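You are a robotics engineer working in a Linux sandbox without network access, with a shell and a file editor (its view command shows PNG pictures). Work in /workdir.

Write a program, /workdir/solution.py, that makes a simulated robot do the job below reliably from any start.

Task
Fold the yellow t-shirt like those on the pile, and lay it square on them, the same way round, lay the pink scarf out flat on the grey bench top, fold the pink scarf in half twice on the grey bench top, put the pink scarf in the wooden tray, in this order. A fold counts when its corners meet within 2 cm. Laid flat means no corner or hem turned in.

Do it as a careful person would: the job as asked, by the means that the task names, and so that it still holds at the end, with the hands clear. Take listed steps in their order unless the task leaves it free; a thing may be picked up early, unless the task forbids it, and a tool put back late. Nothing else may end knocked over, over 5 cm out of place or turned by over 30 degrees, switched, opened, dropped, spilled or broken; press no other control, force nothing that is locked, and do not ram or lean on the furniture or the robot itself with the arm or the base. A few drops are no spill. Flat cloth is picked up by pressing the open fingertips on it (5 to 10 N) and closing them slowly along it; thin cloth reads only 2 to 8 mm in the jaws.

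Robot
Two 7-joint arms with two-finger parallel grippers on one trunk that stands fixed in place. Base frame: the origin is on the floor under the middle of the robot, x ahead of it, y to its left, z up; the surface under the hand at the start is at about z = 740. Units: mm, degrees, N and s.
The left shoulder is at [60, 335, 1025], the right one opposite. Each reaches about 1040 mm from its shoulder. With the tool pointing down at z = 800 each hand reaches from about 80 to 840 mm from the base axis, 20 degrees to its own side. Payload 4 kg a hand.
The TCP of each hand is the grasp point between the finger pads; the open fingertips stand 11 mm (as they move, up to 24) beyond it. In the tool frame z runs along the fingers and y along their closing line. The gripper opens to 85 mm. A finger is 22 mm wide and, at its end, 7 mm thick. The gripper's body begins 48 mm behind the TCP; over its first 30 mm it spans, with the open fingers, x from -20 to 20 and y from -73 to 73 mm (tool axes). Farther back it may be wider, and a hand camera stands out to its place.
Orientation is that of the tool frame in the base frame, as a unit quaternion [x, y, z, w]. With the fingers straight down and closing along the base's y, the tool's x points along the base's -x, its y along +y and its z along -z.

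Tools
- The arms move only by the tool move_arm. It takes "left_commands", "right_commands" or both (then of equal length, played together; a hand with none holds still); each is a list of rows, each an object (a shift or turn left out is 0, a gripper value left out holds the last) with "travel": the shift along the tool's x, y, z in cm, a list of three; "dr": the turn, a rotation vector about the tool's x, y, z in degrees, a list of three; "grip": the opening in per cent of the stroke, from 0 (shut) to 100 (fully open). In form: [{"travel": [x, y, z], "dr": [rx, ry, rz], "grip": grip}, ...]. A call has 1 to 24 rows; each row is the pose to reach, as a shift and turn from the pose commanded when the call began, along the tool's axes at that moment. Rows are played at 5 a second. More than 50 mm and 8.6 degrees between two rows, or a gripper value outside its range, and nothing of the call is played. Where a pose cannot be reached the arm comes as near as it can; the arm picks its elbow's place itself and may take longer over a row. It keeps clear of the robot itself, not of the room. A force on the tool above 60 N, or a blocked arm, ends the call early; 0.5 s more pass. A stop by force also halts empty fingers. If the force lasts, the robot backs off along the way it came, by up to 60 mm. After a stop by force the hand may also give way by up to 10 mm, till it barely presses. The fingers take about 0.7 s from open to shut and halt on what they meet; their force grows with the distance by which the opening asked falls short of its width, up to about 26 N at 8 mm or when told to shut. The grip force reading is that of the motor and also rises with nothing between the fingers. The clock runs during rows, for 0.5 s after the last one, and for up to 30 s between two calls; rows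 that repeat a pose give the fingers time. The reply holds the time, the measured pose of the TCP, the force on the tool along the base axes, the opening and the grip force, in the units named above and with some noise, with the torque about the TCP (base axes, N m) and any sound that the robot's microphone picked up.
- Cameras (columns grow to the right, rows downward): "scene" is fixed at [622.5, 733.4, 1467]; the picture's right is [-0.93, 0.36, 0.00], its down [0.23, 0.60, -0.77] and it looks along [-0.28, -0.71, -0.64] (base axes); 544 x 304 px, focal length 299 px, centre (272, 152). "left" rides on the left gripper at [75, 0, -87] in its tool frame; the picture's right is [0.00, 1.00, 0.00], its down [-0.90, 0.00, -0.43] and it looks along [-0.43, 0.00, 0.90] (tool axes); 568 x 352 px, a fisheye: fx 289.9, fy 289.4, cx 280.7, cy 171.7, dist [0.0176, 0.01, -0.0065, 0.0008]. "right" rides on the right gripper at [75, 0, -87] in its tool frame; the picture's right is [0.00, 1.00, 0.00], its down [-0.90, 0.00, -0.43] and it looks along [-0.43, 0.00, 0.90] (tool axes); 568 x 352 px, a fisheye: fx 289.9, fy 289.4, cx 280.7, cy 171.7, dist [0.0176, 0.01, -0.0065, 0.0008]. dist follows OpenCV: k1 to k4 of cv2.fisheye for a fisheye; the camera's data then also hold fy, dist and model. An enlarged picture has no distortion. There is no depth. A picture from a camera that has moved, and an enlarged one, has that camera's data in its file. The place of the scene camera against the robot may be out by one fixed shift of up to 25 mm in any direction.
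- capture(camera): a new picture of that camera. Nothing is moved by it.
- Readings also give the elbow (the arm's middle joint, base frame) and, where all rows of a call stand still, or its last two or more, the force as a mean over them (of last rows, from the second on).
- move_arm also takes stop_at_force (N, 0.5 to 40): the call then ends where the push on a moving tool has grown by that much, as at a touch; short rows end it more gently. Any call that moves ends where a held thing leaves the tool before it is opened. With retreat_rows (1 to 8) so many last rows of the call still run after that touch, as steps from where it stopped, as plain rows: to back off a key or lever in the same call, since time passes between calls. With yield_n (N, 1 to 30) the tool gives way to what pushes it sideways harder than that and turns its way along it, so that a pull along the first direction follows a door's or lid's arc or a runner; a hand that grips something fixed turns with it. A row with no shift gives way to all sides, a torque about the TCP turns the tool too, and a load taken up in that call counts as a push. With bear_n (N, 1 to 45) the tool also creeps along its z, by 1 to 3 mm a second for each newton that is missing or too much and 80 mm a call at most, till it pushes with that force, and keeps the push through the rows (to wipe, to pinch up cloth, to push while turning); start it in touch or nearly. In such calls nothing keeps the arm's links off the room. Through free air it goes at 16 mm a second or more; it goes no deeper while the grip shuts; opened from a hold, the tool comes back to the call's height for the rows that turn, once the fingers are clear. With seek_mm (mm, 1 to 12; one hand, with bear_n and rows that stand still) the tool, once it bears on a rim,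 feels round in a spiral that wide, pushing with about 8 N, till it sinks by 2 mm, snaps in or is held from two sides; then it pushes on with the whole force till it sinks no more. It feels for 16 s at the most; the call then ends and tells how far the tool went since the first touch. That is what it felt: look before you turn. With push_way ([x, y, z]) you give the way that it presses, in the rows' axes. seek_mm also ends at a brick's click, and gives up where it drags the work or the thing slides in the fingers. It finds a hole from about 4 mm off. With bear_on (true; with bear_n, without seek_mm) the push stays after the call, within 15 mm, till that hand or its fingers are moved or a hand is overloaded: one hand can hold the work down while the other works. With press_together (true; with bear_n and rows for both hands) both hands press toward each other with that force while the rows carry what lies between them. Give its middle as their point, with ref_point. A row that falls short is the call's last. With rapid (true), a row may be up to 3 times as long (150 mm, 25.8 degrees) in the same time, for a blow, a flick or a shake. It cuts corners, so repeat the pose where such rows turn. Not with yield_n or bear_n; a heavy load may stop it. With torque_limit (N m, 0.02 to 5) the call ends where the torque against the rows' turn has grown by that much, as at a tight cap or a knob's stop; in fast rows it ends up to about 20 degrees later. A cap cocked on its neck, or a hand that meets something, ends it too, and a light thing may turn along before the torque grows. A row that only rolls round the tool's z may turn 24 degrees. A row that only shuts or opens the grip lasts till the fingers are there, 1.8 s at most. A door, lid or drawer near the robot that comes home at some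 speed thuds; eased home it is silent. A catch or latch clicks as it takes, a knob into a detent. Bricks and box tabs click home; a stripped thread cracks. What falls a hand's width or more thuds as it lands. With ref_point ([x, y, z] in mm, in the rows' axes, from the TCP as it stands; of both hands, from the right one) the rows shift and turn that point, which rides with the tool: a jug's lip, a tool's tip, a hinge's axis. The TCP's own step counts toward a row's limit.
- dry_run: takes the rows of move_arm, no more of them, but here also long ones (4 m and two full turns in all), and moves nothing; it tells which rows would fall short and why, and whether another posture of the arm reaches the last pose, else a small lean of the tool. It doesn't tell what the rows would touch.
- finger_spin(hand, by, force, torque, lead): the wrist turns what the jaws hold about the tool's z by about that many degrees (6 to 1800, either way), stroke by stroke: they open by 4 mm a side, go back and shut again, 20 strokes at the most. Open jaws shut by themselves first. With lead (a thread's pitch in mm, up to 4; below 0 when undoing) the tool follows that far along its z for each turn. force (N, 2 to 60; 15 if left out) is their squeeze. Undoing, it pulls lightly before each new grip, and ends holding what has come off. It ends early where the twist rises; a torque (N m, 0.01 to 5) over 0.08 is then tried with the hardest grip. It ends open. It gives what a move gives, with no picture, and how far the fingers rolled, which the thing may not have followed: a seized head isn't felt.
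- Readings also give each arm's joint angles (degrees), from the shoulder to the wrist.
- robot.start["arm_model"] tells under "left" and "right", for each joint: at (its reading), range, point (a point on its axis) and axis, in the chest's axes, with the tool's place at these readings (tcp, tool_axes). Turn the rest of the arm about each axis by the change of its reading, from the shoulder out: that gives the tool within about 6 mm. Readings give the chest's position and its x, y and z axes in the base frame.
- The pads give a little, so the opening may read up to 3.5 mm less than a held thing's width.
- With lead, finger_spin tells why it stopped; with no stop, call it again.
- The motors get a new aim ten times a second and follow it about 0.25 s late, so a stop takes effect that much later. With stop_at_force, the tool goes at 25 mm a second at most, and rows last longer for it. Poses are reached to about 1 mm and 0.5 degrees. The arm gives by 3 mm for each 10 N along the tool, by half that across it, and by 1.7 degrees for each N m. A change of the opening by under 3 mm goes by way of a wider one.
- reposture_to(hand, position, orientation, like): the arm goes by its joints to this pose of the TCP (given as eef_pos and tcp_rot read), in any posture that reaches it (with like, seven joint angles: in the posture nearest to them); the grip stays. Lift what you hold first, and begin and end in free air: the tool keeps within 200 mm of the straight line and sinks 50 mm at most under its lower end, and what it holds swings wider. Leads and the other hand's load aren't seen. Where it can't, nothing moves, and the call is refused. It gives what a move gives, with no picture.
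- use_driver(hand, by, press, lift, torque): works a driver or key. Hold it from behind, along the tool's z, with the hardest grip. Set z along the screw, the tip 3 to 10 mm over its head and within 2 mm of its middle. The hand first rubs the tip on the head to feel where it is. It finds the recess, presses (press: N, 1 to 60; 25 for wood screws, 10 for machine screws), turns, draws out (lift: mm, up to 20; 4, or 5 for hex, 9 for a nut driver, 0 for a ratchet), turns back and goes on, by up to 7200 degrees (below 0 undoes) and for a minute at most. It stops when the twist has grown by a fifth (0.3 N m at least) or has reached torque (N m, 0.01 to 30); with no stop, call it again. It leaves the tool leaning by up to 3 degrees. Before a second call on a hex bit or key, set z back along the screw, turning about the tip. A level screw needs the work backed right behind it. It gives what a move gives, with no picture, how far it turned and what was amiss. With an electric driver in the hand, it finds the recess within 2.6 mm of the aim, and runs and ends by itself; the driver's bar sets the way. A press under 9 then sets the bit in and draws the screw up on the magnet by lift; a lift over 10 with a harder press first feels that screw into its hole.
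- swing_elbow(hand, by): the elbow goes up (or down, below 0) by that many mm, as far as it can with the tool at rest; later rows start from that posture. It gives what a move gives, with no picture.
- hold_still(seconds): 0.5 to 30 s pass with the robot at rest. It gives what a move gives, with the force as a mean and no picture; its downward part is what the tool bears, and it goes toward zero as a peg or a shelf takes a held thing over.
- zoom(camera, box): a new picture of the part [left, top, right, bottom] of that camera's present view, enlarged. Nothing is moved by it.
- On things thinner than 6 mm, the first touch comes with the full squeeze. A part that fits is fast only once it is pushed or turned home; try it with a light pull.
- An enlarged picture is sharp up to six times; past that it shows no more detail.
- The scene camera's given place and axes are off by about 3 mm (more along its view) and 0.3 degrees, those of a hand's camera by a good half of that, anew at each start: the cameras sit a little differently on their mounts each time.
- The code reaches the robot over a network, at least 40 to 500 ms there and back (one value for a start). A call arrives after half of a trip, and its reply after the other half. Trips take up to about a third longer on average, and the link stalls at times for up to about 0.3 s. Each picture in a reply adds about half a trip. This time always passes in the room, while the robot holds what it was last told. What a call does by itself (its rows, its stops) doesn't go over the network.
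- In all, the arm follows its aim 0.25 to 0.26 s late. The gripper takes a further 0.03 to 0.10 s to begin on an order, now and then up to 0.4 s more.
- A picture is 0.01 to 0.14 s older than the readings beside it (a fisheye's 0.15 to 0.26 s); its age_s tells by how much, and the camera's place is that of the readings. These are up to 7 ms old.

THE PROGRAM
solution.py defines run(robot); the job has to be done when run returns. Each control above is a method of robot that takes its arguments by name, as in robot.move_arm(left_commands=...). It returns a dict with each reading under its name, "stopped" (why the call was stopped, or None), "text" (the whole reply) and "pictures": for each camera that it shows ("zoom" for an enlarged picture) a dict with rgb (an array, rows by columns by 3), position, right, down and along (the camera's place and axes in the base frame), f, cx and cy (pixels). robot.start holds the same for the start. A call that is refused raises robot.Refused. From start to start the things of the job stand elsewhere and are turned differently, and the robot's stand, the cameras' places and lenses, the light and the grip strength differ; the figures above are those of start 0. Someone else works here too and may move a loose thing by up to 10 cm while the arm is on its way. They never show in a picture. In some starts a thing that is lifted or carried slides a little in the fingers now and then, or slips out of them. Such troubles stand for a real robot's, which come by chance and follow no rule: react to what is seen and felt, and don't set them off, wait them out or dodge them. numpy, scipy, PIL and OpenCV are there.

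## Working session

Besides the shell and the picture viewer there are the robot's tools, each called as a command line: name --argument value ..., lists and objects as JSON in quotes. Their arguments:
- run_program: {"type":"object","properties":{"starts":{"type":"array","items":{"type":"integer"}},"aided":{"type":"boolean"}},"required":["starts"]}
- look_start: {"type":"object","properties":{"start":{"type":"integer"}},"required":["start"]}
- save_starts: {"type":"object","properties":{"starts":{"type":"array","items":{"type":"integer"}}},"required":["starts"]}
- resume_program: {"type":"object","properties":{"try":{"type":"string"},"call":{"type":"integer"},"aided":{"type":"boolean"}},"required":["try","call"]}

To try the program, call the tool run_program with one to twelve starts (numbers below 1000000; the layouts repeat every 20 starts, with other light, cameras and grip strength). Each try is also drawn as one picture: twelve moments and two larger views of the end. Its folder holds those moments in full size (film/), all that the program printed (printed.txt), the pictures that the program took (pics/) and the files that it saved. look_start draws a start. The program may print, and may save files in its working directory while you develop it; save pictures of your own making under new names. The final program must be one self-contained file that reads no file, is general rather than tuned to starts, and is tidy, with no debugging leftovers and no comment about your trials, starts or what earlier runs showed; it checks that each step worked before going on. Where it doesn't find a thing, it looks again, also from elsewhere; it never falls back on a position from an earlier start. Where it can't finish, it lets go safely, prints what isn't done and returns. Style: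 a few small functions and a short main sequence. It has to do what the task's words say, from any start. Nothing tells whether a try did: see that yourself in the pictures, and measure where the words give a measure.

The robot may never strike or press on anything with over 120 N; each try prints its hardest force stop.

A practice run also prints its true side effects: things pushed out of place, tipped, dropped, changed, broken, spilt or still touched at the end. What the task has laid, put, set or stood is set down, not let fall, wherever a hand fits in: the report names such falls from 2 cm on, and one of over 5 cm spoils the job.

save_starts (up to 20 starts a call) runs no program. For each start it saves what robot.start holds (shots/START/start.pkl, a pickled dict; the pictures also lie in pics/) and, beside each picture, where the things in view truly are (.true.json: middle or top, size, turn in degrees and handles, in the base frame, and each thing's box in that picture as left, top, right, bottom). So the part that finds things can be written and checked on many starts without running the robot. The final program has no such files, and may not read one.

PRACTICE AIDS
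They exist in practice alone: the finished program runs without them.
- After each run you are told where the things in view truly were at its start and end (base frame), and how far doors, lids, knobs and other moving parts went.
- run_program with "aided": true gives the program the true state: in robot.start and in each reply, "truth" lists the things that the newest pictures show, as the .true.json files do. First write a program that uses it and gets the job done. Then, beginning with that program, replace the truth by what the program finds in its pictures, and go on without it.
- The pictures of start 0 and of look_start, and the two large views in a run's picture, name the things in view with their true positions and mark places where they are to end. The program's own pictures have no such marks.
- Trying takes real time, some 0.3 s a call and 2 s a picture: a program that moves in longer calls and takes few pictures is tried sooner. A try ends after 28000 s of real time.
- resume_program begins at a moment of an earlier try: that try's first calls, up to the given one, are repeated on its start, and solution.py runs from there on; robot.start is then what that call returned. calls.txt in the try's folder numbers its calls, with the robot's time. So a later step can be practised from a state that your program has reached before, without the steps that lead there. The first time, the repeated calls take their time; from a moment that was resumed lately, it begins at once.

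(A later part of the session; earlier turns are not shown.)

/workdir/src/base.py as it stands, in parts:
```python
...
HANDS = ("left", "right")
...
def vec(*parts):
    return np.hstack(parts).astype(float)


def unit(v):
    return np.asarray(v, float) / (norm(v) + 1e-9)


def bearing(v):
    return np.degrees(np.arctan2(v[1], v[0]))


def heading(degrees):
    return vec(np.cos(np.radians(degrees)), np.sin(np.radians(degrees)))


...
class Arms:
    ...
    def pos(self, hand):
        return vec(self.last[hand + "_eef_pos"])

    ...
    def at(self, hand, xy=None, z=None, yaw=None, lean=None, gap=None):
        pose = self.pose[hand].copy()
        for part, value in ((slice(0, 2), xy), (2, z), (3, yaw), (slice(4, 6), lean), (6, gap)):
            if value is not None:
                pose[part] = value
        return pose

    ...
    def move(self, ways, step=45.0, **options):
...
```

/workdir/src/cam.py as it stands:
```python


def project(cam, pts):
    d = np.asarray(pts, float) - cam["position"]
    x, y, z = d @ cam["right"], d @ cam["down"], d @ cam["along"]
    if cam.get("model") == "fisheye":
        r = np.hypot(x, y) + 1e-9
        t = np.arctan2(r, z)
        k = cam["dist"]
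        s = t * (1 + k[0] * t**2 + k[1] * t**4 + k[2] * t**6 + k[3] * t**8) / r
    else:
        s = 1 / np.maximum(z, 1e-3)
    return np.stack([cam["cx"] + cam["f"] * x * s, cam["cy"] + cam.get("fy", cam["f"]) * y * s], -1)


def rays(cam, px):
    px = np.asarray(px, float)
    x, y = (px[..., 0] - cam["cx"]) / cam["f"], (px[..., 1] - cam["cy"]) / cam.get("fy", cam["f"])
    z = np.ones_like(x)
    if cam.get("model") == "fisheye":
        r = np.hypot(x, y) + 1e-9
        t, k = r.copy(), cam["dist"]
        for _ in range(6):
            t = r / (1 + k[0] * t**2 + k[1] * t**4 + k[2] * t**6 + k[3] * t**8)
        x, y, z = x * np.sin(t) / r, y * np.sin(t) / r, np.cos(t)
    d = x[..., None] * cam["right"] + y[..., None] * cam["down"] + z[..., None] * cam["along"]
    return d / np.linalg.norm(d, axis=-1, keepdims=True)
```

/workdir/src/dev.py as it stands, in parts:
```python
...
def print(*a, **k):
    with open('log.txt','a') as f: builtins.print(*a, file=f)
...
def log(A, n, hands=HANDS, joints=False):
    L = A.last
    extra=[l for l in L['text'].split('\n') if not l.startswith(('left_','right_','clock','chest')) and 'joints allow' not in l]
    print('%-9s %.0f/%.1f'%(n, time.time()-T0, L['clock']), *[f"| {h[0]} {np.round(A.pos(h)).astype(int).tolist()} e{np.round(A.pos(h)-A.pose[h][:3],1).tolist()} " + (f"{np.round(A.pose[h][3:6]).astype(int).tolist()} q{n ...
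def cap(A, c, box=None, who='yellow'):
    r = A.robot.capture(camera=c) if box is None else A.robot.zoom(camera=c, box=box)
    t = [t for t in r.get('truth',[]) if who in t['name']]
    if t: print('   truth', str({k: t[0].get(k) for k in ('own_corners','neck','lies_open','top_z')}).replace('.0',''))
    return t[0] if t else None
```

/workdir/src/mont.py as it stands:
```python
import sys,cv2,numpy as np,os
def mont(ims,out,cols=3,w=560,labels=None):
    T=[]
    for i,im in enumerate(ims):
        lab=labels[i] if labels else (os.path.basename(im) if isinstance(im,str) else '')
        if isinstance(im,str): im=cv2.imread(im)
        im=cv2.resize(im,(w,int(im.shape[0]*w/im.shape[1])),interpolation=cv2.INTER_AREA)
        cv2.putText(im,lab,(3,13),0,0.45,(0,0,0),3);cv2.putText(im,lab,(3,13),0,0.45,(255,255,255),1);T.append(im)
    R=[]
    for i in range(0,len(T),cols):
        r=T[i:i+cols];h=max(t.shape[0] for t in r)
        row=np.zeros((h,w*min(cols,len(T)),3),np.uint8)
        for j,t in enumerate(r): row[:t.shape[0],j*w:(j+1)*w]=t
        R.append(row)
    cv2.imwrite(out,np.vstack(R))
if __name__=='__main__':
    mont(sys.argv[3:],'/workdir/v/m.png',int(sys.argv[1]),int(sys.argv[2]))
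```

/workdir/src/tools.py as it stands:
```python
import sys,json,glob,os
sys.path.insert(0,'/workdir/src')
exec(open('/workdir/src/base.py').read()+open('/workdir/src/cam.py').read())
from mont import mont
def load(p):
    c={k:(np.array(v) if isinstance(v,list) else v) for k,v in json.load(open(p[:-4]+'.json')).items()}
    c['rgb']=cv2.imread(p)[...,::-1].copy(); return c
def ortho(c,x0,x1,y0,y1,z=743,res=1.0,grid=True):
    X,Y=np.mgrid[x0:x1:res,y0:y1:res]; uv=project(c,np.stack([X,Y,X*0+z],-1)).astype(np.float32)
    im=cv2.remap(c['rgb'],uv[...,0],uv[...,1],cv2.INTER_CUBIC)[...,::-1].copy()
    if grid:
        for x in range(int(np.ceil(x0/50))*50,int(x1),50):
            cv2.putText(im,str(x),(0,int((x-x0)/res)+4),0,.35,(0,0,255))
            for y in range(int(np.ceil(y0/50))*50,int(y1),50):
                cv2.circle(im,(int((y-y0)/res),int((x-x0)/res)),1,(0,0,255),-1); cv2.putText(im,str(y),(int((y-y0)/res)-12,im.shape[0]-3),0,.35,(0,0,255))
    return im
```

run_program --starts '[0,1,3,4,5,6,7,9,10,11,12,13]' --aided true

```text
start 0: the program ran to its end; ended at 88 s after 36 calls; force stops 0; side effects: none; picture: runs/008_start0/film.png
truly, at the start (base frame, mm): yellow t-shirt middle [621.0, -576.0, 774.0], its own corners (two of the hem, then the upper outer ends) [[559.0, -574.0, 742.0], [615.0, -575.0, 741.0], [656.0, -672.0, 741.0], [567.0, -494.0, 741.0]], the middle of its top edge [706.0, -592.0, 745.0], 20% lying open; pink scarf middle [643.0, 284.0, 757.0], its own corners [[676.0, 250.0, 741.0], [706.0, 363.0, 741.0], [545.0, 371.0, 741.0], [535.0, 169.0, 741.0]], 37% lying open; grey bench top top [598.0, -160.0, 740.0], turned 90.0 degrees; wooden tray top [363.0, 240.0, 746.0], turned -90.0 degrees; wooden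 tray middle [363.0, 240.0, 754.0], turned -90.0 degrees
truly, at the end (base frame, mm): yellow t-shirt middle [621.0, -576.0, 774.0], its own corners (two of the hem, then the upper outer ends) [[559.0, -574.0, 742.0], [615.0, -575.0, 741.0], [656.0, -672.0, 741.0], [567.0, -494.0, 741.0]], the middle of its top edge [706.0, -592.0, 745.0], 20% lying open; pink scarf middle [459.0, -220.0, 751.0], its own corners [[275.0, -241.0, 741.0], [550.0, -302.0, 747.0], [412.0, -86.0, 752.0], [555.0, -269.0, 758.0]], 35% lying open; grey bench top top [598.0, -160.0, 740.0], turned 90.0 degrees; wooden tray top [363.0, 240.0, 746.0], turned -90.0 degrees; wooden tray middle [363.0, 240.0, 754.0], turned -90.0 degrees

start 1: the program ran to its end; ended at 78 s after 36 calls; force stops 0; side effects: none; picture: runs/008_start1/film.png
truly, at the start (base frame, mm): yellow t-shirt middle [621.0, -576.0, 774.0], its own corners (two of the hem, then the upper outer ends) [[559.0, -574.0, 742.0], [615.0, -575.0, 741.0], [656.0, -672.0, 741.0], [567.0, -494.0, 741.0]], the middle of its top edge [706.0, -592.0, 745.0], 20% lying open; pink scarf middle [643.0, 284.0, 757.0], its own corners [[676.0, 250.0, 741.0], [706.0, 363.0, 741.0], [545.0, 371.0, 741.0], [535.0, 169.0, 741.0]], 37% lying open; grey bench top top [598.0, -160.0, 740.0], turned 90.0 degrees; wooden tray top [363.0, 240.0, 746.0], turned -90.0 degrees; wooden tray middle [363.0, 240.0, 754.0], turned -90.0 degrees
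truly, at the end (base frame, mm): yellow t-shirt middle [621.0, -576.0, 774.0], its own corners (two of the hem, then the upper outer ends) [[559.0, -574.0, 742.0], [615.0, -575.0, 741.0], [656.0, -672.0, 741.0], [567.0, -494.0, 741.0]], the middle of its top edge [706.0, -592.0, 745.0], 20% lying open; pink scarf middle [495.0, -49.0, 742.0], its own corners [[660.0, -204.0, 745.0], [655.0, 122.0, 741.0], [344.0, 39.0, 741.0], [334.0, -201.0, 741.0]], 92% lying open; grey bench top top [598.0, -160.0, 740.0], turned 90.0 degrees; wooden tray top [363.0, 240.0, 746.0], turned -90.0 degrees; wooden tray middle [363.0, 240.0, 754.0], turned -90.0 degrees

start 3: the program ran to its end; ended at 86 s after 36 calls; force stops 0; side effects: none; picture: runs/008_start3/film.png
truly, at the start (base frame, mm): yellow t-shirt middle [622.0, -576.0, 774.0], its own corners (two of the hem, then the upper outer ends) [[559.0, -574.0, 742.0], [615.0, -574.0, 741.0], [656.0, -672.0, 741.0], [568.0, -494.0, 741.0]], the middle of its top edge [706.0, -592.0, 745.0], 20% lying open; pink scarf middle [643.0, 284.0, 757.0], its own corners [[676.0, 250.0, 741.0], [706.0, 364.0, 741.0], [545.0, 371.0, 741.0], [535.0, 169.0, 741.0]], 37% lying open; grey bench top top [598.0, -160.0, 740.0], turned 90.0 degrees; wooden tray top [363.0, 240.0, 746.0], turned -90.0 degrees; wooden tray middle [363.0, 240.0, 754.0], turned -90.0 degrees
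truly, at the end (base frame, mm): yellow t-shirt middle [622.0, -576.0, 774.0], its own corners (two of the hem, then the upper outer ends) [[559.0, -574.0, 742.0], [615.0, -574.0, 741.0], [656.0, -672.0, 741.0], [568.0, -494.0, 741.0]], the middle of its top edge [706.0, -592.0, 745.0], 20% lying open; pink scarf middle [425.0, 49.0, 748.0], its own corners [[586.0, -64.0, 741.0], [304.0, 98.0, 752.0], [464.0, -38.0, 742.0], [315.0, 8.0, 772.0]], 33% lying open; grey bench top top [598.0, -160.0, 740.0], turned 90.0 degrees; wooden tray top [363.0, 240.0, 746.0], turned -90.0 degrees; wooden tray middle [363.0, 240.0, 754.0], turned -90.0 degrees

start 4: the program ran to its end; ended at 105 s after 37 calls; force stops 0; side effects: none; picture: runs/008_start4/film.png
truly, at the start (base frame, mm): yellow t-shirt middle [622.0, -576.0, 774.0], its own corners (two of the hem, then the upper outer ends) [[559.0, -574.0, 742.0], [615.0, -574.0, 741.0], [656.0, -672.0, 741.0], [568.0, -494.0, 741.0]], the middle of its top edge [706.0, -592.0, 745.0], 20% lying open; pink scarf middle [643.0, 284.0, 757.0], its own corners [[676.0, 250.0, 741.0], [706.0, 364.0, 741.0], [545.0, 371.0, 741.0], [535.0, 169.0, 741.0]], 37% lying open; grey bench top top [598.0, -160.0, 740.0], turned 90.0 degrees; wooden tray top [363.0, 240.0, 746.0], turned -90.0 degrees; wooden tray middle [363.0, 240.0, 754.0], turned -90.0 degrees
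truly, at the end (base frame, mm): yellow t-shirt middle [622.0, -576.0, 774.0], its own corners (two of the hem, then the upper outer ends) [[559.0, -574.0, 742.0], [615.0, -574.0, 741.0], [656.0, -672.0, 741.0], [568.0, -494.0, 741.0]], the middle of its top edge [706.0, -592.0, 745.0], 20% lying open; pink scarf middle [667.0, -241.0, 764.0], its own corners [[662.0, -202.0, 746.0], [780.0, -263.0, 742.0], [678.0, -327.0, 741.0], [697.0, -253.0, 757.0]], 22% lying open; grey bench top top [598.0, -160.0, 740.0], turned 90.0 degrees; wooden tray top [363.0, 240.0, 746.0], turned -90.0 degrees; wooden tray middle [363.0, 240.0, 754.0], turned -90.0 degrees

start 5: the program ran to its end; ended at 82 s after 38 calls; force stops 0; side effects: none; picture: runs/008_start5/film.png
truly, at the start (base frame, mm): yellow t-shirt middle [622.0, -576.0, 774.0], its own corners (two of the hem, then the upper outer ends) [[559.0, -574.0, 742.0], [615.0, -574.0, 741.0], [656.0, -672.0, 741.0], [568.0, -494.0, 741.0]], the middle of its top edge [706.0, -592.0, 745.0], 20% lying open; pink scarf middle [643.0, 284.0, 757.0], its own corners [[676.0, 250.0, 741.0], [706.0, 364.0, 741.0], [545.0, 371.0, 741.0], [535.0, 169.0, 741.0]], 37% lying open; grey bench top top [598.0, -160.0, 740.0], turned 90.0 degrees; wooden tray top [363.0, 240.0, 746.0], turned -90.0 degrees; wooden tray middle [363.0, 240.0, 754.0], turned -90.0 degrees
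truly, at the end (base frame, mm): yellow t-shirt middle [622.0, -576.0, 774.0], its own corners (two of the hem, then the upper outer ends) [[559.0, -574.0, 742.0], [615.0, -574.0, 741.0], [656.0, -672.0, 741.0], [568.0, -494.0, 741.0]], the middle of its top edge [706.0, -592.0, 745.0], 20% lying open; pink scarf middle [383.0, 79.0, 755.0], its own corners [[486.0, 53.0, 741.0], [266.0, 175.0, 763.0], [508.0, 118.0, 773.0], [319.0, 66.0, 741.0]], 35% lying open; grey bench top top [598.0, -160.0, 740.0], turned 90.0 degrees; wooden tray top [353.0, 264.0, 746.0], turned -95.0 degrees; wooden tray middle [353.0, 264.0, 754.0], turned -95.0 degrees

start 6: the program ran to its end; ended at 93 s after 38 calls; force stops 0; side effects: none; picture: runs/008_start6/film.png
truly, at the start (base frame, mm): yellow t-shirt middle [621.0, -576.0, 774.0], its own corners (two of the hem, then the upper outer ends) [[559.0, -574.0, 742.0], [615.0, -575.0, 741.0], [656.0, -672.0, 741.0], [567.0, -494.0, 741.0]], the middle of its top edge [706.0, -592.0, 745.0], 20% lying open; pink scarf middle [643.0, 284.0, 757.0], its own corners [[676.0, 250.0, 741.0], [706.0, 363.0, 741.0], [545.0, 371.0, 741.0], [535.0, 169.0, 741.0]], 37% lying open; grey bench top top [598.0, -160.0, 740.0], turned 90.0 degrees; wooden tray top [363.0, 240.0, 746.0], turned -90.0 degrees; wooden tray middle [363.0, 240.0, 754.0], turned -90.0 degrees; folded teal t-shirt middle [365.0, -584.0, 771.0], turned -79.0 degrees; folded green t-shirt middle [375.0, -571.0, 750.0], turned -81.0 degrees
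truly, at the end (base frame, mm): yellow t-shirt middle [621.0, -576.0, 774.0], its own corners (two of the hem, then the upper outer ends) [[559.0, -574.0, 742.0], [615.0, -575.0, 741.0], [656.0, -672.0, 741.0], [567.0, -494.0, 741.0]], the middle of its top edge [706.0, -592.0, 745.0], 20% lying open; pink scarf middle [480.0, -94.0, 744.0], its own corners [[541.0, -184.0, 741.0], [649.0, 45.0, 741.0], [332.0, 72.0, 748.0], [321.0, -236.0, 744.0]], 77% lying open; grey bench top top [598.0, -160.0, 740.0], turned 90.0 degrees; wooden tray top [363.0, 240.0, 746.0], turned -90.0 degrees; wooden tray middle [363.0, 240.0, 754.0], turned -90.0 degrees

start 7: the program ran to its end; ended at 84 s after 38 calls; force stops 0; side effects: none; picture: runs/008_start7/film.png
truly, at the start (base frame, mm): yellow t-shirt middle [621.0, -576.0, 774.0], its own corners (two of the hem, then the upper outer ends) [[559.0, -574.0, 742.0], [615.0, -575.0, 741.0], [656.0, -672.0, 741.0], [567.0, -494.0, 741.0]], the middle of its top edge [706.0, -592.0, 745.0], 20% lying open; pink scarf middle [643.0, 284.0, 757.0], its own corners [[676.0, 250.0, 741.0], [706.0, 363.0, 741.0], [545.0, 371.0, 741.0], [535.0, 169.0, 741.0]], 37% lying open; grey bench top top [598.0, -160.0, 740.0], turned 90.0 degrees; wooden tray top [363.0, 240.0, 746.0], turned -90.0 degrees; wooden tray middle [363.0, 240.0, 754.0], turned -90.0 degrees
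truly, at the end (base frame, mm): yellow t-shirt middle [621.0, -576.0, 774.0], its own corners (two of the hem, then the upper outer ends) [[559.0, -574.0, 742.0], [615.0, -575.0, 741.0], [656.0, -672.0, 741.0], [567.0, -494.0, 741.0]], the middle of its top edge [706.0, -592.0, 745.0], 20% lying open; pink scarf middle [484.0, -244.0, 749.0], its own corners [[574.0, -200.0, 749.0], [477.0, -191.0, 741.0], [588.0, -194.0, 746.0], [310.0, -285.0, 746.0]], 35% lying open; grey bench top top [598.0, -160.0, 740.0], turned 90.0 degrees; wooden tray top [356.0, 258.0, 746.0], turned -95.0 degrees; wooden tray middle [356.0, 258.0, 754.0], turned -95.0 degrees

start 9: the program ran to its end; ended at 93 s after 38 calls; force stops 1, the hardest at 71 N; side effects: none; picture: runs/008_start9/film.png
truly, at the start (base frame, mm): yellow t-shirt middle [622.0, -576.0, 774.0], its own corners (two of the hem, then the upper outer ends) [[559.0, -574.0, 742.0], [615.0, -574.0, 741.0], [656.0, -672.0, 741.0], [568.0, -494.0, 741.0]], the middle of its top edge [706.0, -592.0, 745.0], 20% lying open; pink scarf middle [643.0, 284.0, 757.0], its own corners [[676.0, 250.0, 741.0], [706.0, 364.0, 741.0], [545.0, 371.0, 741.0], [535.0, 169.0, 741.0]], 37% lying open; grey bench top top [598.0, -160.0, 740.0], turned 90.0 degrees; wooden tray top [363.0, 240.0, 746.0], turned -90.0 degrees; wooden tray middle [363.0, 240.0, 754.0], turned -90.0 degrees
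truly, at the end (base frame, mm): yellow t-shirt middle [622.0, -576.0, 774.0], its own corners (two of the hem, then the upper outer ends) [[559.0, -574.0, 742.0], [615.0, -574.0, 741.0], [656.0, -672.0, 741.0], [568.0, -494.0, 741.0]], the middle of its top edge [706.0, -592.0, 745.0], 20% lying open; pink scarf middle [571.0, -249.0, 752.0], its own corners [[394.0, -318.0, 751.0], [687.0, -305.0, 741.0], [497.0, -236.0, 741.0], [687.0, -300.0, 741.0]], 28% lying open; grey bench top top [598.0, -160.0, 740.0], turned 90.0 degrees; wooden tray top [356.0, 258.0, 746.0], turned -95.0 degrees; wooden tray middle [356.0, 258.0, 754.0], turned -95.0 degrees

start 10: the program ran to its end; ended at 84 s after 36 calls; force stops 0; side effects: none; picture: runs/008_start10/film.png
truly, at the start (base frame, mm): yellow t-shirt middle [622.0, -576.0, 774.0], its own corners (two of the hem, then the upper outer ends) [[559.0, -574.0, 742.0], [615.0, -574.0, 741.0], [656.0, -672.0, 741.0], [568.0, -494.0, 741.0]], the middle of its top edge [706.0, -592.0, 745.0], 20% lying open; pink scarf middle [643.0, 284.0, 757.0], its own corners [[676.0, 250.0, 741.0], [706.0, 364.0, 741.0], [545.0, 371.0, 741.0], [535.0, 169.0, 741.0]], 37% lying open; grey bench top top [598.0, -160.0, 740.0], turned 90.0 degrees; wooden tray top [363.0, 240.0, 746.0], turned -90.0 degrees; wooden tray middle [363.0, 240.0, 754.0], turned -90.0 degrees
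truly, at the end (base frame, mm): yellow t-shirt middle [622.0, -576.0, 774.0], its own corners (two of the hem, then the upper outer ends) [[559.0, -574.0, 742.0], [615.0, -574.0, 741.0], [656.0, -672.0, 741.0], [568.0, -494.0, 741.0]], the middle of its top edge [706.0, -592.0, 745.0], 20% lying open; pink scarf middle [445.0, 46.0, 743.0], its own corners [[539.0, -168.0, 743.0], [656.0, 147.0, 741.0], [333.0, 147.0, 741.0], [232.0, -38.0, 741.0]], 90% lying open; grey bench top top [598.0, -160.0, 740.0], turned 90.0 degrees; wooden tray top [368.0, 305.0, 746.0], turned -93.0 degrees; wooden tray middle [368.0, 305.0, 754.0], turned -93.0 degrees

start 11: the program ran to its end; ended at 86 s after 36 calls; force stops 0; side effects: none; picture: runs/008_start11/film.png
truly, at the start (base frame, mm): yellow t-shirt middle [622.0, -576.0, 774.0], its own corners (two of the hem, then the upper outer ends) [[559.0, -574.0, 742.0], [615.0, -574.0, 741.0], [656.0, -672.0, 741.0], [568.0, -494.0, 741.0]], the middle of its top edge [706.0, -592.0, 745.0], 20% lying open; pink scarf middle [643.0, 284.0, 757.0], its own corners [[676.0, 250.0, 741.0], [706.0, 364.0, 741.0], [545.0, 371.0, 741.0], [535.0, 169.0, 741.0]], 37% lying open; grey bench top top [598.0, -160.0, 740.0], turned 90.0 degrees; wooden tray top [363.0, 240.0, 746.0], turned -90.0 degrees; wooden tray middle [363.0, 240.0, 754.0], turned -90.0 degrees
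truly, at the end (base frame, mm): yellow t-shirt middle [622.0, -576.0, 774.0], its own corners (two of the hem, then the upper outer ends) [[559.0, -574.0, 742.0], [615.0, -574.0, 741.0], [656.0, -672.0, 741.0], [568.0, -494.0, 741.0]], the middle of its top edge [706.0, -592.0, 745.0], 20% lying open; pink scarf middle [462.0, 0.0, 742.0], its own corners [[594.0, -193.0, 744.0], [641.0, 138.0, 741.0], [319.0, 102.0, 741.0], [273.0, -119.0, 741.0]], 89% lying open; grey bench top top [598.0, -160.0, 740.0], turned 90.0 degrees; wooden tray top [368.0, 292.0, 746.0], turned -93.0 degrees; wooden tray middle [368.0, 292.0, 754.0], turned -93.0 degrees

start 12: the program ran to its end; ended at 89 s after 37 calls; force stops 0; side effects: none; picture: runs/008_start12/film.png
truly, at the start (base frame, mm): yellow t-shirt middle [622.0, -576.0, 774.0], its own corners (two of the hem, then the upper outer ends) [[559.0, -574.0, 742.0], [615.0, -574.0, 741.0], [656.0, -672.0, 741.0], [568.0, -494.0, 741.0]], the middle of its top edge [706.0, -592.0, 745.0], 20% lying open; pink scarf middle [643.0, 284.0, 757.0], its own corners [[676.0, 250.0, 741.0], [706.0, 364.0, 741.0], [545.0, 371.0, 741.0], [535.0, 169.0, 741.0]], 37% lying open; grey bench top top [598.0, -160.0, 740.0], turned 90.0 degrees; wooden tray top [363.0, 240.0, 746.0], turned -90.0 degrees; wooden tray middle [363.0, 240.0, 754.0], turned -90.0 degrees; folded teal t-shirt middle [373.0, -515.0, 771.0], turned -80.0 degrees; folded green t-shirt middle [384.0, -503.0, 750.0], turned -82.0 degrees
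truly, at the end (base frame, mm): yellow t-shirt middle [622.0, -576.0, 774.0], its own corners (two of the hem, then the upper outer ends) [[559.0, -574.0, 742.0], [615.0, -574.0, 741.0], [656.0, -672.0, 741.0], [568.0, -494.0, 741.0]], the middle of its top edge [706.0, -592.0, 745.0], 20% lying open; pink scarf middle [470.0, -253.0, 752.0], its own corners [[349.0, -257.0, 756.0], [550.0, -148.0, 742.0], [415.0, -173.0, 748.0], [546.0, -220.0, 743.0]], 27% lying open; grey bench top top [598.0, -160.0, 740.0], turned 90.0 degrees; wooden tray top [366.0, 277.0, 746.0], turned -91.0 degrees; wooden tray middle [366.0, 277.0, 754.0], turned -91.0 degrees

start 13: the program ran to its end; ended at 91 s after 37 calls; force stops 0; side effects: none; picture: runs/008_start13/film.png
truly, at the start (base frame, mm): yellow t-shirt middle [621.0, -576.0, 774.0], its own corners (two of the hem, then the upper outer ends) [[559.0, -574.0, 742.0], [615.0, -575.0, 741.0], [656.0, -672.0, 741.0], [567.0, -494.0, 741.0]], the middle of its top edge [706.0, -592.0, 745.0], 20% lying open; pink scarf middle [643.0, 284.0, 757.0], its own corners [[676.0, 250.0, 741.0], [706.0, 363.0, 741.0], [545.0, 371.0, 741.0], [535.0, 169.0, 741.0]], 37% lying open; grey bench top top [598.0, -160.0, 740.0], turned 90.0 degrees; wooden tray top [363.0, 240.0, 746.0], turned -90.0 degrees; wooden tray middle [363.0, 240.0, 754.0], turned -90.0 degrees; folded teal t-shirt middle [339.0, -569.0, 771.0], turned -86.0 degrees; folded green t-shirt middle [351.0, -563.0, 750.0], turned -89.0 degrees
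truly, at the end (base frame, mm): yellow t-shirt middle [621.0, -576.0, 774.0], its own corners (two of the hem, then the upper outer ends) [[559.0, -574.0, 742.0], [615.0, -575.0, 741.0], [656.0, -672.0, 741.0], [567.0, -494.0, 741.0]], the middle of its top edge [706.0, -592.0, 745.0], 20% lying open; pink scarf middle [493.0, 61.0, 752.0], its own corners [[630.0, 87.0, 741.0], [343.0, 123.0, 741.0], [565.0, 54.0, 741.0], [427.0, 11.0, 741.0]], 33% lying open; grey bench top top [598.0, -160.0, 740.0], turned 90.0 degrees; wooden tray top [366.0, 277.0, 746.0], turned -92.0 degrees; wooden tray middle [366.0, 277.0, 754.0], turned -92.0 degrees
```

```bash
cd /workdir
python3 - <<'E'
exec(open('src/tools.py').read())
import re
ims=[];lab=[]
for s in [0,1,3,4,5,6,7,9,10,11,12,13]:
    L=open(f'runs/008_start{s}/log.txt').read().split('\n')
    print(s,L[0],[ '/'.join(re.findall(r' w([\d.]+)',l))+('!' if 'left the' in l else '') for l in L if l.startswith(('shut','laid','fold'))],[re.search(r"open': ([\d.]+)",l)[1] for l in L if 'truth' in l],[l for l in L if l.startswith('open')][-1].split()[1])
    P=sorted(glob.glob(f'runs/008_start{s}/pics/*zoom.png'))
    for i in range(4):
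        ims.append(ortho(load(P[i]),270,720,-305,145,grid=False) if i<len(P) else np.zeros((9,9,3),np.uint8)); lab.append(f'{s} {L[0][8:]}')
mont(ims,'v/m.png',8,230,lab)
E
```

```text
0 variant 0 16 4 ['2.7/1.6', '2.4/1.6', '0.0/0.1', '0.0/0.1', '0.0/3.9', '0.0/1.7', '0.0/0.0', '0.0/0.0'] ['0.91', '0.91', '0.35', '0.35'] 240/84.4
1 variant 0 16 10 ['2.5/2.0', '2.5/2.0', '0.0/0.0', '0.0/0.0', '0.0/0.0', '0.0/0.0', '0.1/0.3', '0.1/0.0!'] ['0.91', '0.92', '0.92', '0.92'] 188/75.7
3 variant 0 26 4 ['12.0/2.1', '2.9/2.1', '2.7/2.1', '0.9/2.1', '10.3/0.0', '2.4/0.0', '0.0/1.6', '0.0/0.5'] ['0.83', '0.34', '0.32', '0.33'] 294/84.4
4 variant 0 26 10 ['10.1/1.6', '1.9/1.6', '0.0/0.0', '0.0/0.0', '0.8/1.9', '0.0/1.9!', '2.3/6.9', '1.9/1.6'] ['0.93', '0.89', '0.26', '0.22'] 323/101.2
5 variant 45 16 4 ['1.9/1.3', '1.9/1.3', '1.6/0.1', '1.6/0.1', '0.1/0.0', '0.1/0.0', '0.1/0.0', '0.1/0.0'] ['0.92', '0.36', '0.35', '0.35'] 233/79.1
6 variant 45 16 10 ['2.3/1.9', '2.3/1.9', '1.7/1.5', '1.7/1.2', '1.7/1.6', '1.7/1.6', '1.5/1.9', '1.5/0.9!'] ['0.93', '0.84', '0.77', '0.77'] 278/90.2
7 variant 45 26 4 ['2.3/1.7', '2.3/1.6', '1.5/1.4', '1.5/1.4', '1.8/1.9', '0.0/1.9', '0.0/0.2', '0.0/0.2'] ['0.9', '0.88', '0.35', '0.35'] 288/81.7
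9 variant 45 26 10 ['2.7/1.4', '2.2/1.4', '0.0/1.7', '0.0/1.7', '0.0/0.0', '0.0/0.0', '1.2/0.0!', '1.2/0.0'] ['0.76', '0.27', '0.28', '0.28'] 302/89.7
10 variant 90 16 4 ['12.8/1.5', '12.6/1.5', '0.0/0.0', '0.0/0.0', '0.2/0.0', '0.2/0.0', '0.0/0.0', '0.0/0.0'] ['0.91', '0.91', '0.91', '0.9'] 229/81.0
11 variant 90 16 10 ['2.3/1.7', '2.3/1.7', '0.1/0.1', '0.1/0.1', '0.1/0.0', '0.1/0.0', '0.0/0.0', '0.0/0.0'] ['0.87', '0.87', '0.88', '0.89'] 236/82.4
12 variant 90 26 4 ['10.8/2.0', '10.8/2.0', '0.1/0.1', '0.1/0.1', '0.0/0.8', '0.0/0.8', '0.0/0.1', '0.0/0.1'] ['0.97', '0.98', '0.27', '0.27'] 246/87.0
13 variant 90 26 10 ['2.4/2.0', '2.4/2.0', '1.7/0.0', '1.7/0.0', '0.1/0.0', '0.1/0.0', '0.3/0.1', '0.3/0.1'] ['0.88', '0.33', '0.33', '0.33'] 256/88.2
```

View /workdir/v/m.png

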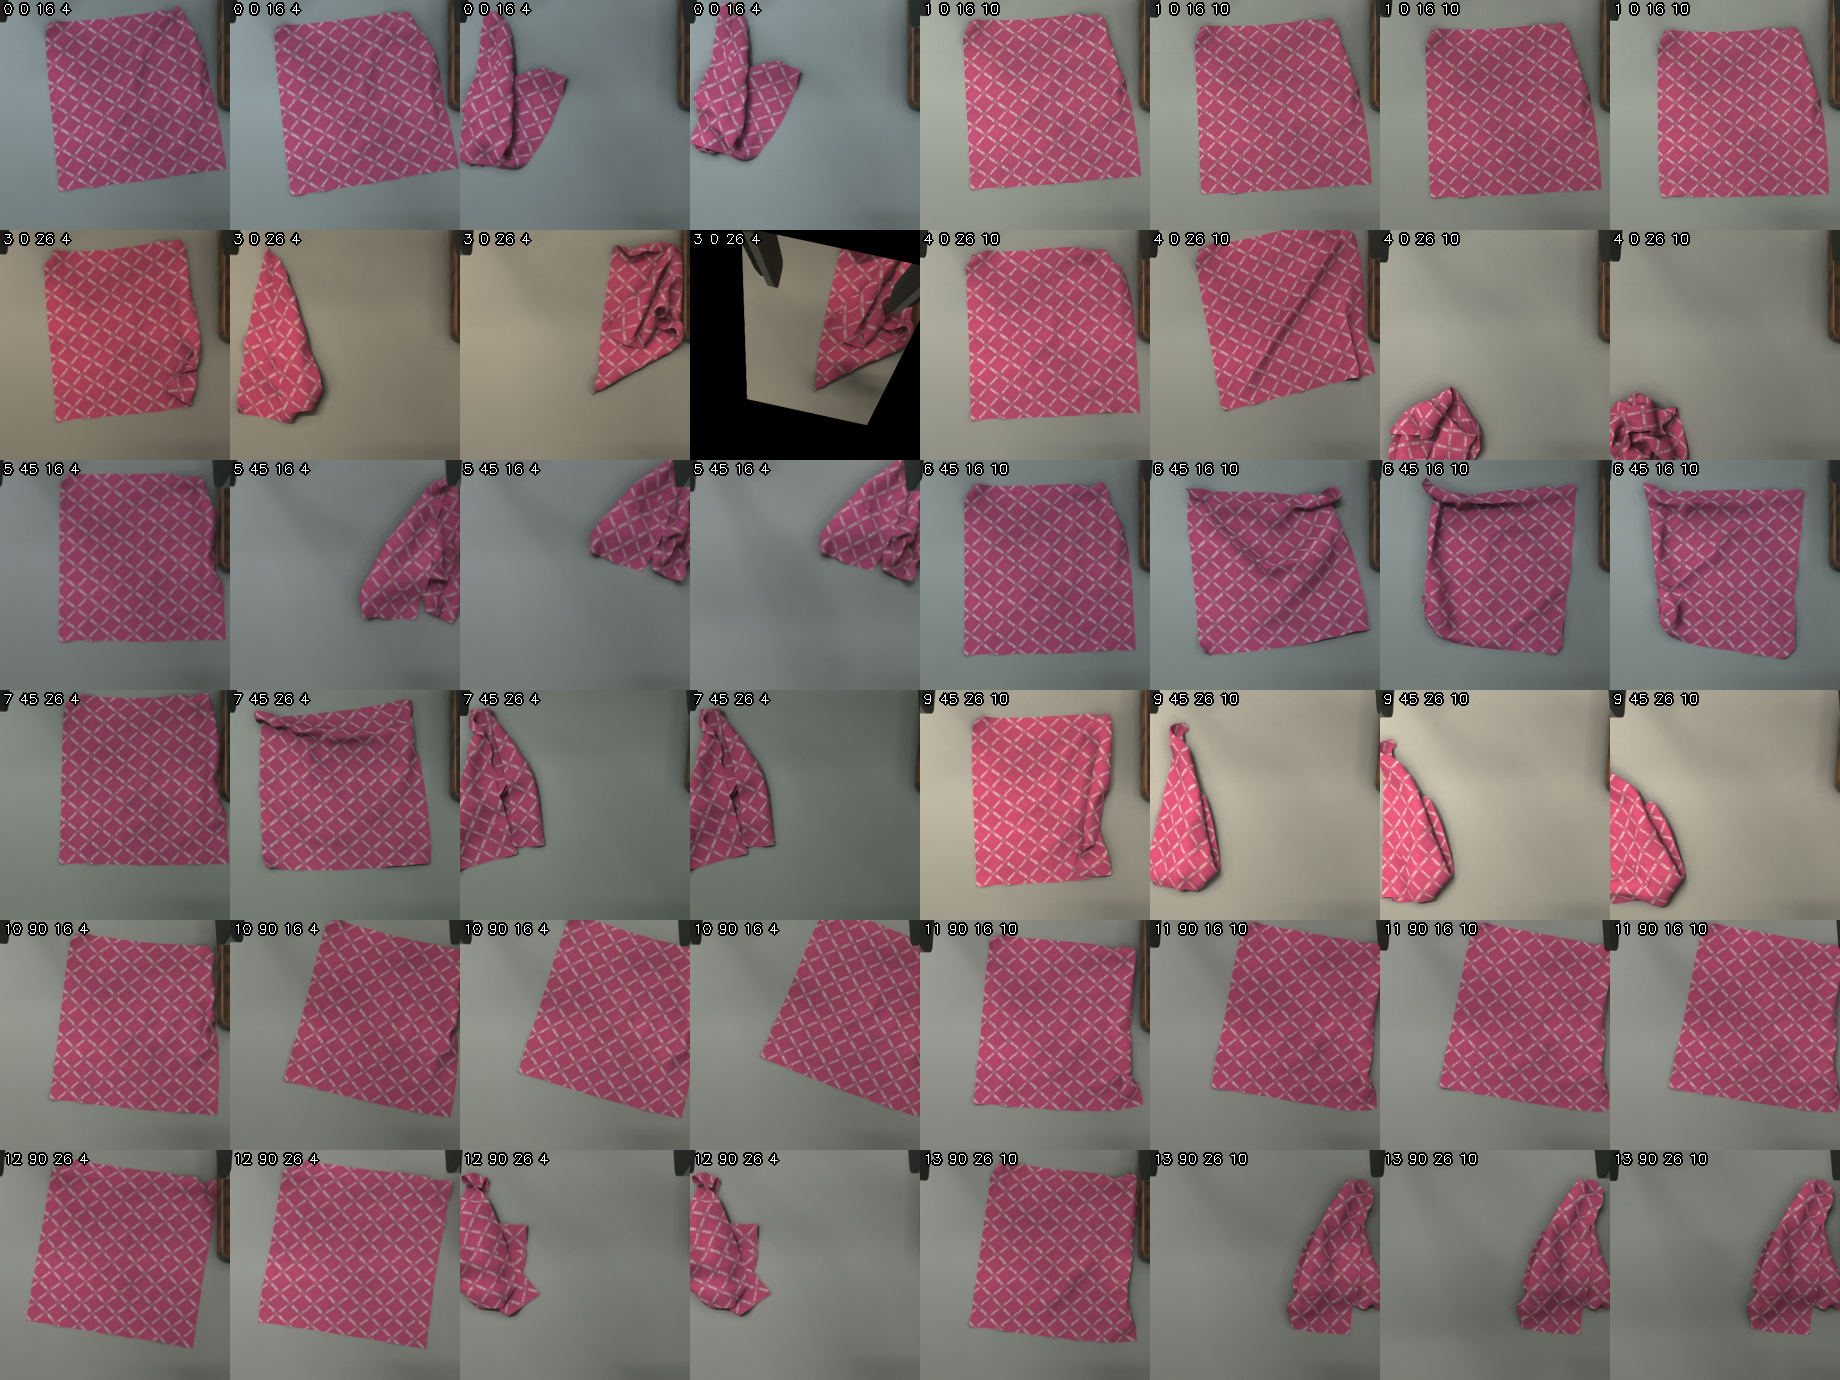

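```bash
cd /workdir
cat > src/e7.py <<'E'
def tip(w): return 24 - 13*(max(w-14,0)/71)**2.15
def pinch(A, spots, gap=40, dz=-2, n=1):
    A.move({h: A.at(h,p,830,yaw,0,gap) for h,(p,yaw) in spots.items()},step=110,rapid=True)
    A.move({h: [A.at(h,p,790,yaw,0,gap), A.at(h,p,772,yaw,0,gap), A.at(h,p,766,yaw,0,gap), A.at(h,p,740+tip(gap)+dz,yaw,0,gap)] for h,(p,yaw) in spots.items()}); log(A,'press',spots)
    A.move({h: [A.at(h,z=740+tip(g)+dz+.3*(i+1),gap=g) for i,g in enumerate(np.linspace(gap,0,n+1)[1:])]+[A.at(h,z=764+dz+.3*n,gap=0)] if n>1 else A.at(h,gap=0) for h in spots}); log(A,'shut',spots)
def seq(*ws): return {h:[w[h] for w in ws] for h in ws[0]}
def run(robot):
    A = Arms(robot); s=int(os.getcwd().split('start')[1].split('_')[0]); k=[0,1,3,4,5,6].index(s)
    ang=[0,45,90][k//2]; n=[1,5][k%2]
    tr = {t['name']: t for t in robot.start['truth']}['pink scarf']; y0=-120
    c=np.array(tr['own_corners'])[:,:2]
    def both(x,z,w,**k): return dict(left=A.at('left',(x,y0+w/2),z,lean=0,**k),right=A.at('right',(x,y0-w/2),z,lean=0,**k))
    A.move(dict(left=A.at('left',c[2],1000,90),right=A.at('right',c[3],1000,-60)),step=110,rapid=True)
    pinch(A,dict(left=(c[2]+(5,5),60),right=(c[3]+(3,10),-15)))
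    A.move(seq({h:A.at(h,z=900) for h in HANDS},both(620,1130,220)))
    A.move(both(620,1130,330),step=8,stop_at_force=1.5)
    w=A.pos('left')[1]-A.pos('right')[1]-6
    A.move(seq(both(760,1110,w),both(720,1020,w),both(550,850,w),both(340,785,w),both(320,770,w),both(320,770,w,gap=30),both(320,850,w,gap=30)))
    for gap,off,dz in [(20,6,-2),(30,6,-2),(30,6,-3.5),(45,6,-2),(30,-3,-3.5),(45,-8,-2),(60,-25,-2)]:
        tr=cap(A,'scene',None,'pink'); print('trial',ang,n,gap,off,dz)
        c=np.array(tr['own_corners'])[:,:2].astype(float); c=c[np.argsort(-c[:,0])]
        far=c[:2][np.argsort(-c[:2,1])]
        u=unit(far[0]-far[1]); f=vec(u[1],-u[0]); sp={}
        for h,p,sg in zip(HANDS,far,(1,-1)):
            o=heading(bearing(f)+sg*ang)
            q=p-o*(off+(8 if ang==45 else 0)+gap/2)-(12*sg*u if ang==0 else 12*f if ang==90 else 0)
            sp[h]=(q,bearing(f)+sg*(90 if ang==0 else ang-90))
        pinch(A,sp,gap,dz,n)
        cap(A,'right',[200,170,360,300],'none')
        A.move({h:A.at(h,A.pose[h][:2]+(-5,sg*8),830) for h,sg in zip(HANDS,(1,-1))}); log(A,'lift')
        cap(A,'right',[200,170,360,300],'none')
        A.move({h:[A.at(h,A.pose[h][:2]+(8,0),z,gap=g) for z,g in ((790,0),(770,0),(766,0),(766,gap),(820,gap))] for h in HANDS})
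E
cat src/base.py src/cam.py src/dev.py src/e7.py > solution.py
```

```text
(no output)
```

run_program --starts '[0,1,3,4,5,6]' --aided true

```text
start 0: the program ran to its end; ended at 108 s after 63 calls; force stops 0; side effects: none; picture: runs/009_start0/film.png
truly, at the start (base frame, mm): yellow t-shirt middle [621.0, -576.0, 774.0], its own corners (two of the hem, then the upper outer ends) [[559.0, -574.0, 742.0], [615.0, -575.0, 741.0], [656.0, -672.0, 741.0], [567.0, -494.0, 741.0]], the middle of its top edge [706.0, -592.0, 745.0], 20% lying open; pink scarf middle [643.0, 284.0, 757.0], its own corners [[676.0, 250.0, 741.0], [706.0, 363.0, 741.0], [545.0, 371.0, 741.0], [535.0, 169.0, 741.0]], 37% lying open; grey bench top top [598.0, -160.0, 740.0], turned 90.0 degrees; wooden tray top [363.0, 240.0, 746.0], turned -90.0 degrees; wooden tray middle [363.0, 240.0, 754.0], turned -90.0 degrees
truly, at the end (base frame, mm): yellow t-shirt middle [621.0, -576.0, 774.0], its own corners (two of the hem, then the upper outer ends) [[559.0, -574.0, 742.0], [615.0, -575.0, 741.0], [656.0, -672.0, 741.0], [567.0, -494.0, 741.0]], the middle of its top edge [706.0, -592.0, 745.0], 20% lying open; pink scarf middle [534.0, -89.0, 745.0], its own corners [[713.0, -174.0, 754.0], [669.0, 9.0, 741.0], [386.0, -37.0, 741.0], [433.0, -263.0, 741.0]], 67% lying open; grey bench top top [598.0, -160.0, 740.0], turned 90.0 degrees; wooden tray top [363.0, 240.0, 746.0], turned -90.0 degrees; wooden tray middle [363.0, 240.0, 754.0], turned -90.0 degrees

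start 1: the program ran to its end; ended at 111 s after 63 calls; force stops 0; side effects: none; picture: runs/009_start1/film.png
truly, at the start (base frame, mm): yellow t-shirt middle [621.0, -576.0, 774.0], its own corners (two of the hem, then the upper outer ends) [[559.0, -574.0, 742.0], [615.0, -575.0, 741.0], [656.0, -672.0, 741.0], [567.0, -494.0, 741.0]], the middle of its top edge [706.0, -592.0, 745.0], 20% lying open; pink scarf middle [643.0, 284.0, 757.0], its own corners [[676.0, 250.0, 741.0], [706.0, 363.0, 741.0], [545.0, 371.0, 741.0], [535.0, 169.0, 741.0]], 37% lying open; grey bench top top [598.0, -160.0, 740.0], turned 90.0 degrees; wooden tray top [363.0, 240.0, 746.0], turned -90.0 degrees; wooden tray middle [363.0, 240.0, 754.0], turned -90.0 degrees
truly, at the end (base frame, mm): yellow t-shirt middle [621.0, -576.0, 774.0], its own corners (two of the hem, then the upper outer ends) [[559.0, -574.0, 742.0], [615.0, -575.0, 741.0], [656.0, -672.0, 741.0], [567.0, -494.0, 741.0]], the middle of its top edge [706.0, -592.0, 745.0], 20% lying open; pink scarf middle [559.0, -160.0, 743.0], its own corners [[625.0, -358.0, 760.0], [758.0, -60.0, 741.0], [453.0, -27.0, 741.0], [373.0, -267.0, 741.0]], 88% lying open; grey bench top top [598.0, -160.0, 740.0], turned 90.0 degrees; wooden tray top [363.0, 240.0, 746.0], turned -90.0 degrees; folded green t-shirt middle [373.0, -580.0, 750.0], turned -95.0 degrees; folded teal t-shirt middle [363.0, -581.0, 771.0], turned -93.0 degrees

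start 3: the program ran to its end; ended at 104 s after 63 calls; force stops 0; side effects: none; picture: runs/009_start3/film.png
truly, at the start (base frame, mm): yellow t-shirt middle [622.0, -576.0, 774.0], its own corners (two of the hem, then the upper outer ends) [[559.0, -574.0, 742.0], [615.0, -574.0, 741.0], [656.0, -672.0, 741.0], [568.0, -494.0, 741.0]], the middle of its top edge [706.0, -592.0, 745.0], 20% lying open; pink scarf middle [643.0, 284.0, 757.0], its own corners [[676.0, 250.0, 741.0], [706.0, 364.0, 741.0], [545.0, 371.0, 741.0], [535.0, 169.0, 741.0]], 37% lying open; grey bench top top [598.0, -160.0, 740.0], turned 90.0 degrees; wooden tray top [363.0, 240.0, 746.0], turned -90.0 degrees; wooden tray middle [363.0, 240.0, 754.0], turned -90.0 degrees
truly, at the end (base frame, mm): yellow t-shirt middle [622.0, -576.0, 774.0], its own corners (two of the hem, then the upper outer ends) [[559.0, -574.0, 742.0], [615.0, -574.0, 741.0], [656.0, -672.0, 741.0], [568.0, -494.0, 741.0]], the middle of its top edge [706.0, -592.0, 745.0], 20% lying open; pink scarf middle [556.0, -118.0, 744.0], its own corners [[726.0, -257.0, 741.0], [617.0, 19.0, 741.0], [427.0, -55.0, 741.0], [428.0, -279.0, 741.0]], 77% lying open; grey bench top top [598.0, -160.0, 740.0], turned 90.0 degrees; wooden tray top [363.0, 240.0, 746.0], turned -90.0 degrees; wooden tray middle [363.0, 240.0, 754.0], turned -90.0 degrees

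start 4: the program ran to its end; ended at 124 s after 63 calls; force stops 0; side effects: none; picture: runs/009_start4/film.png
truly, at the start (base frame, mm): yellow t-shirt middle [622.0, -576.0, 774.0], its own corners (two of the hem, then the upper outer ends) [[559.0, -574.0, 742.0], [615.0, -574.0, 741.0], [656.0, -672.0, 741.0], [568.0, -494.0, 741.0]], the middle of its top edge [706.0, -592.0, 745.0], 20% lying open; pink scarf middle [643.0, 284.0, 757.0], its own corners [[676.0, 250.0, 741.0], [706.0, 364.0, 741.0], [545.0, 371.0, 741.0], [535.0, 169.0, 741.0]], 37% lying open; grey bench top top [598.0, -160.0, 740.0], turned 90.0 degrees; wooden tray top [363.0, 240.0, 746.0], turned -90.0 degrees; wooden tray middle [363.0, 240.0, 754.0], turned -90.0 degrees
truly, at the end (base frame, mm): yellow t-shirt middle [622.0, -576.0, 774.0], its own corners (two of the hem, then the upper outer ends) [[559.0, -574.0, 742.0], [615.0, -574.0, 741.0], [656.0, -672.0, 741.0], [568.0, -494.0, 741.0]], the middle of its top edge [706.0, -592.0, 745.0], 20% lying open; pink scarf middle [554.0, -49.0, 743.0], its own corners [[667.0, -196.0, 741.0], [678.0, 99.0, 741.0], [434.0, 34.0, 741.0], [402.0, -203.0, 741.0]], 80% lying open; grey bench top top [598.0, -160.0, 740.0], turned 90.0 degrees; wooden tray top [363.0, 240.0, 746.0], turned -90.0 degrees; wooden tray middle [363.0, 240.0, 754.0], turned -90.0 degrees

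start 5: the program ran to its end; ended at 109 s after 63 calls; force stops 0; side effects: none; picture: runs/009_start5/film.png
truly, at the start (base frame, mm): yellow t-shirt middle [622.0, -576.0, 774.0], its own corners (two of the hem, then the upper outer ends) [[559.0, -574.0, 742.0], [615.0, -574.0, 741.0], [656.0, -672.0, 741.0], [568.0, -494.0, 741.0]], the middle of its top edge [706.0, -592.0, 745.0], 20% lying open; pink scarf middle [643.0, 284.0, 757.0], its own corners [[676.0, 250.0, 741.0], [706.0, 364.0, 741.0], [545.0, 371.0, 741.0], [535.0, 169.0, 741.0]], 37% lying open; grey bench top top [598.0, -160.0, 740.0], turned 90.0 degrees; wooden tray top [363.0, 240.0, 746.0], turned -90.0 degrees; wooden tray middle [363.0, 240.0, 754.0], turned -90.0 degrees
truly, at the end (base frame, mm): yellow t-shirt middle [622.0, -576.0, 774.0], its own corners (two of the hem, then the upper outer ends) [[559.0, -574.0, 742.0], [615.0, -574.0, 741.0], [656.0, -672.0, 741.0], [568.0, -494.0, 741.0]], the middle of its top edge [706.0, -592.0, 745.0], 20% lying open; pink scarf middle [548.0, -40.0, 742.0], its own corners [[746.0, -156.0, 741.0], [662.0, 148.0, 750.0], [407.0, 7.0, 741.0], [426.0, -225.0, 741.0]], 92% lying open; grey bench top top [598.0, -160.0, 740.0], turned 90.0 degrees; wooden tray top [363.0, 240.0, 746.0], turned -90.0 degrees; wooden tray middle [363.0, 240.0, 754.0], turned -90.0 degrees

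start 6: the program ran to its end; ended at 148 s after 63 calls; force stops 0; side effects: none; picture: runs/009_start6/film.png
truly, at the start (base frame, mm): yellow t-shirt middle [621.0, -576.0, 774.0], its own corners (two of the hem, then the upper outer ends) [[559.0, -574.0, 742.0], [615.0, -575.0, 741.0], [656.0, -672.0, 741.0], [567.0, -494.0, 741.0]], the middle of its top edge [706.0, -592.0, 745.0], 20% lying open; pink scarf middle [643.0, 284.0, 757.0], its own corners [[676.0, 250.0, 741.0], [706.0, 363.0, 741.0], [545.0, 371.0, 741.0], [535.0, 169.0, 741.0]], 37% lying open; grey bench top top [598.0, -160.0, 740.0], turned 90.0 degrees; wooden tray top [363.0, 240.0, 746.0], turned -90.0 degrees; wooden tray middle [363.0, 240.0, 754.0], turned -90.0 degrees; folded teal t-shirt middle [365.0, -584.0, 771.0], turned -79.0 degrees; folded green t-shirt middle [375.0, -571.0, 750.0], turned -81.0 degrees
truly, at the end (base frame, mm): yellow t-shirt middle [621.0, -576.0, 774.0], its own corners (two of the hem, then the upper outer ends) [[559.0, -574.0, 742.0], [615.0, -575.0, 741.0], [656.0, -672.0, 741.0], [567.0, -494.0, 741.0]], the middle of its top edge [706.0, -592.0, 745.0], 20% lying open; pink scarf middle [545.0, -118.0, 742.0], its own corners [[713.0, -265.0, 741.0], [712.0, 31.0, 741.0], [417.0, -39.0, 741.0], [386.0, -266.0, 741.0]], 90% lying open; grey bench top top [598.0, -160.0, 740.0], turned 90.0 degrees; wooden tray top [363.0, 240.0, 746.0], turned -90.0 degrees; wooden tray middle [363.0, 240.0, 754.0], turned -90.0 degrees
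```

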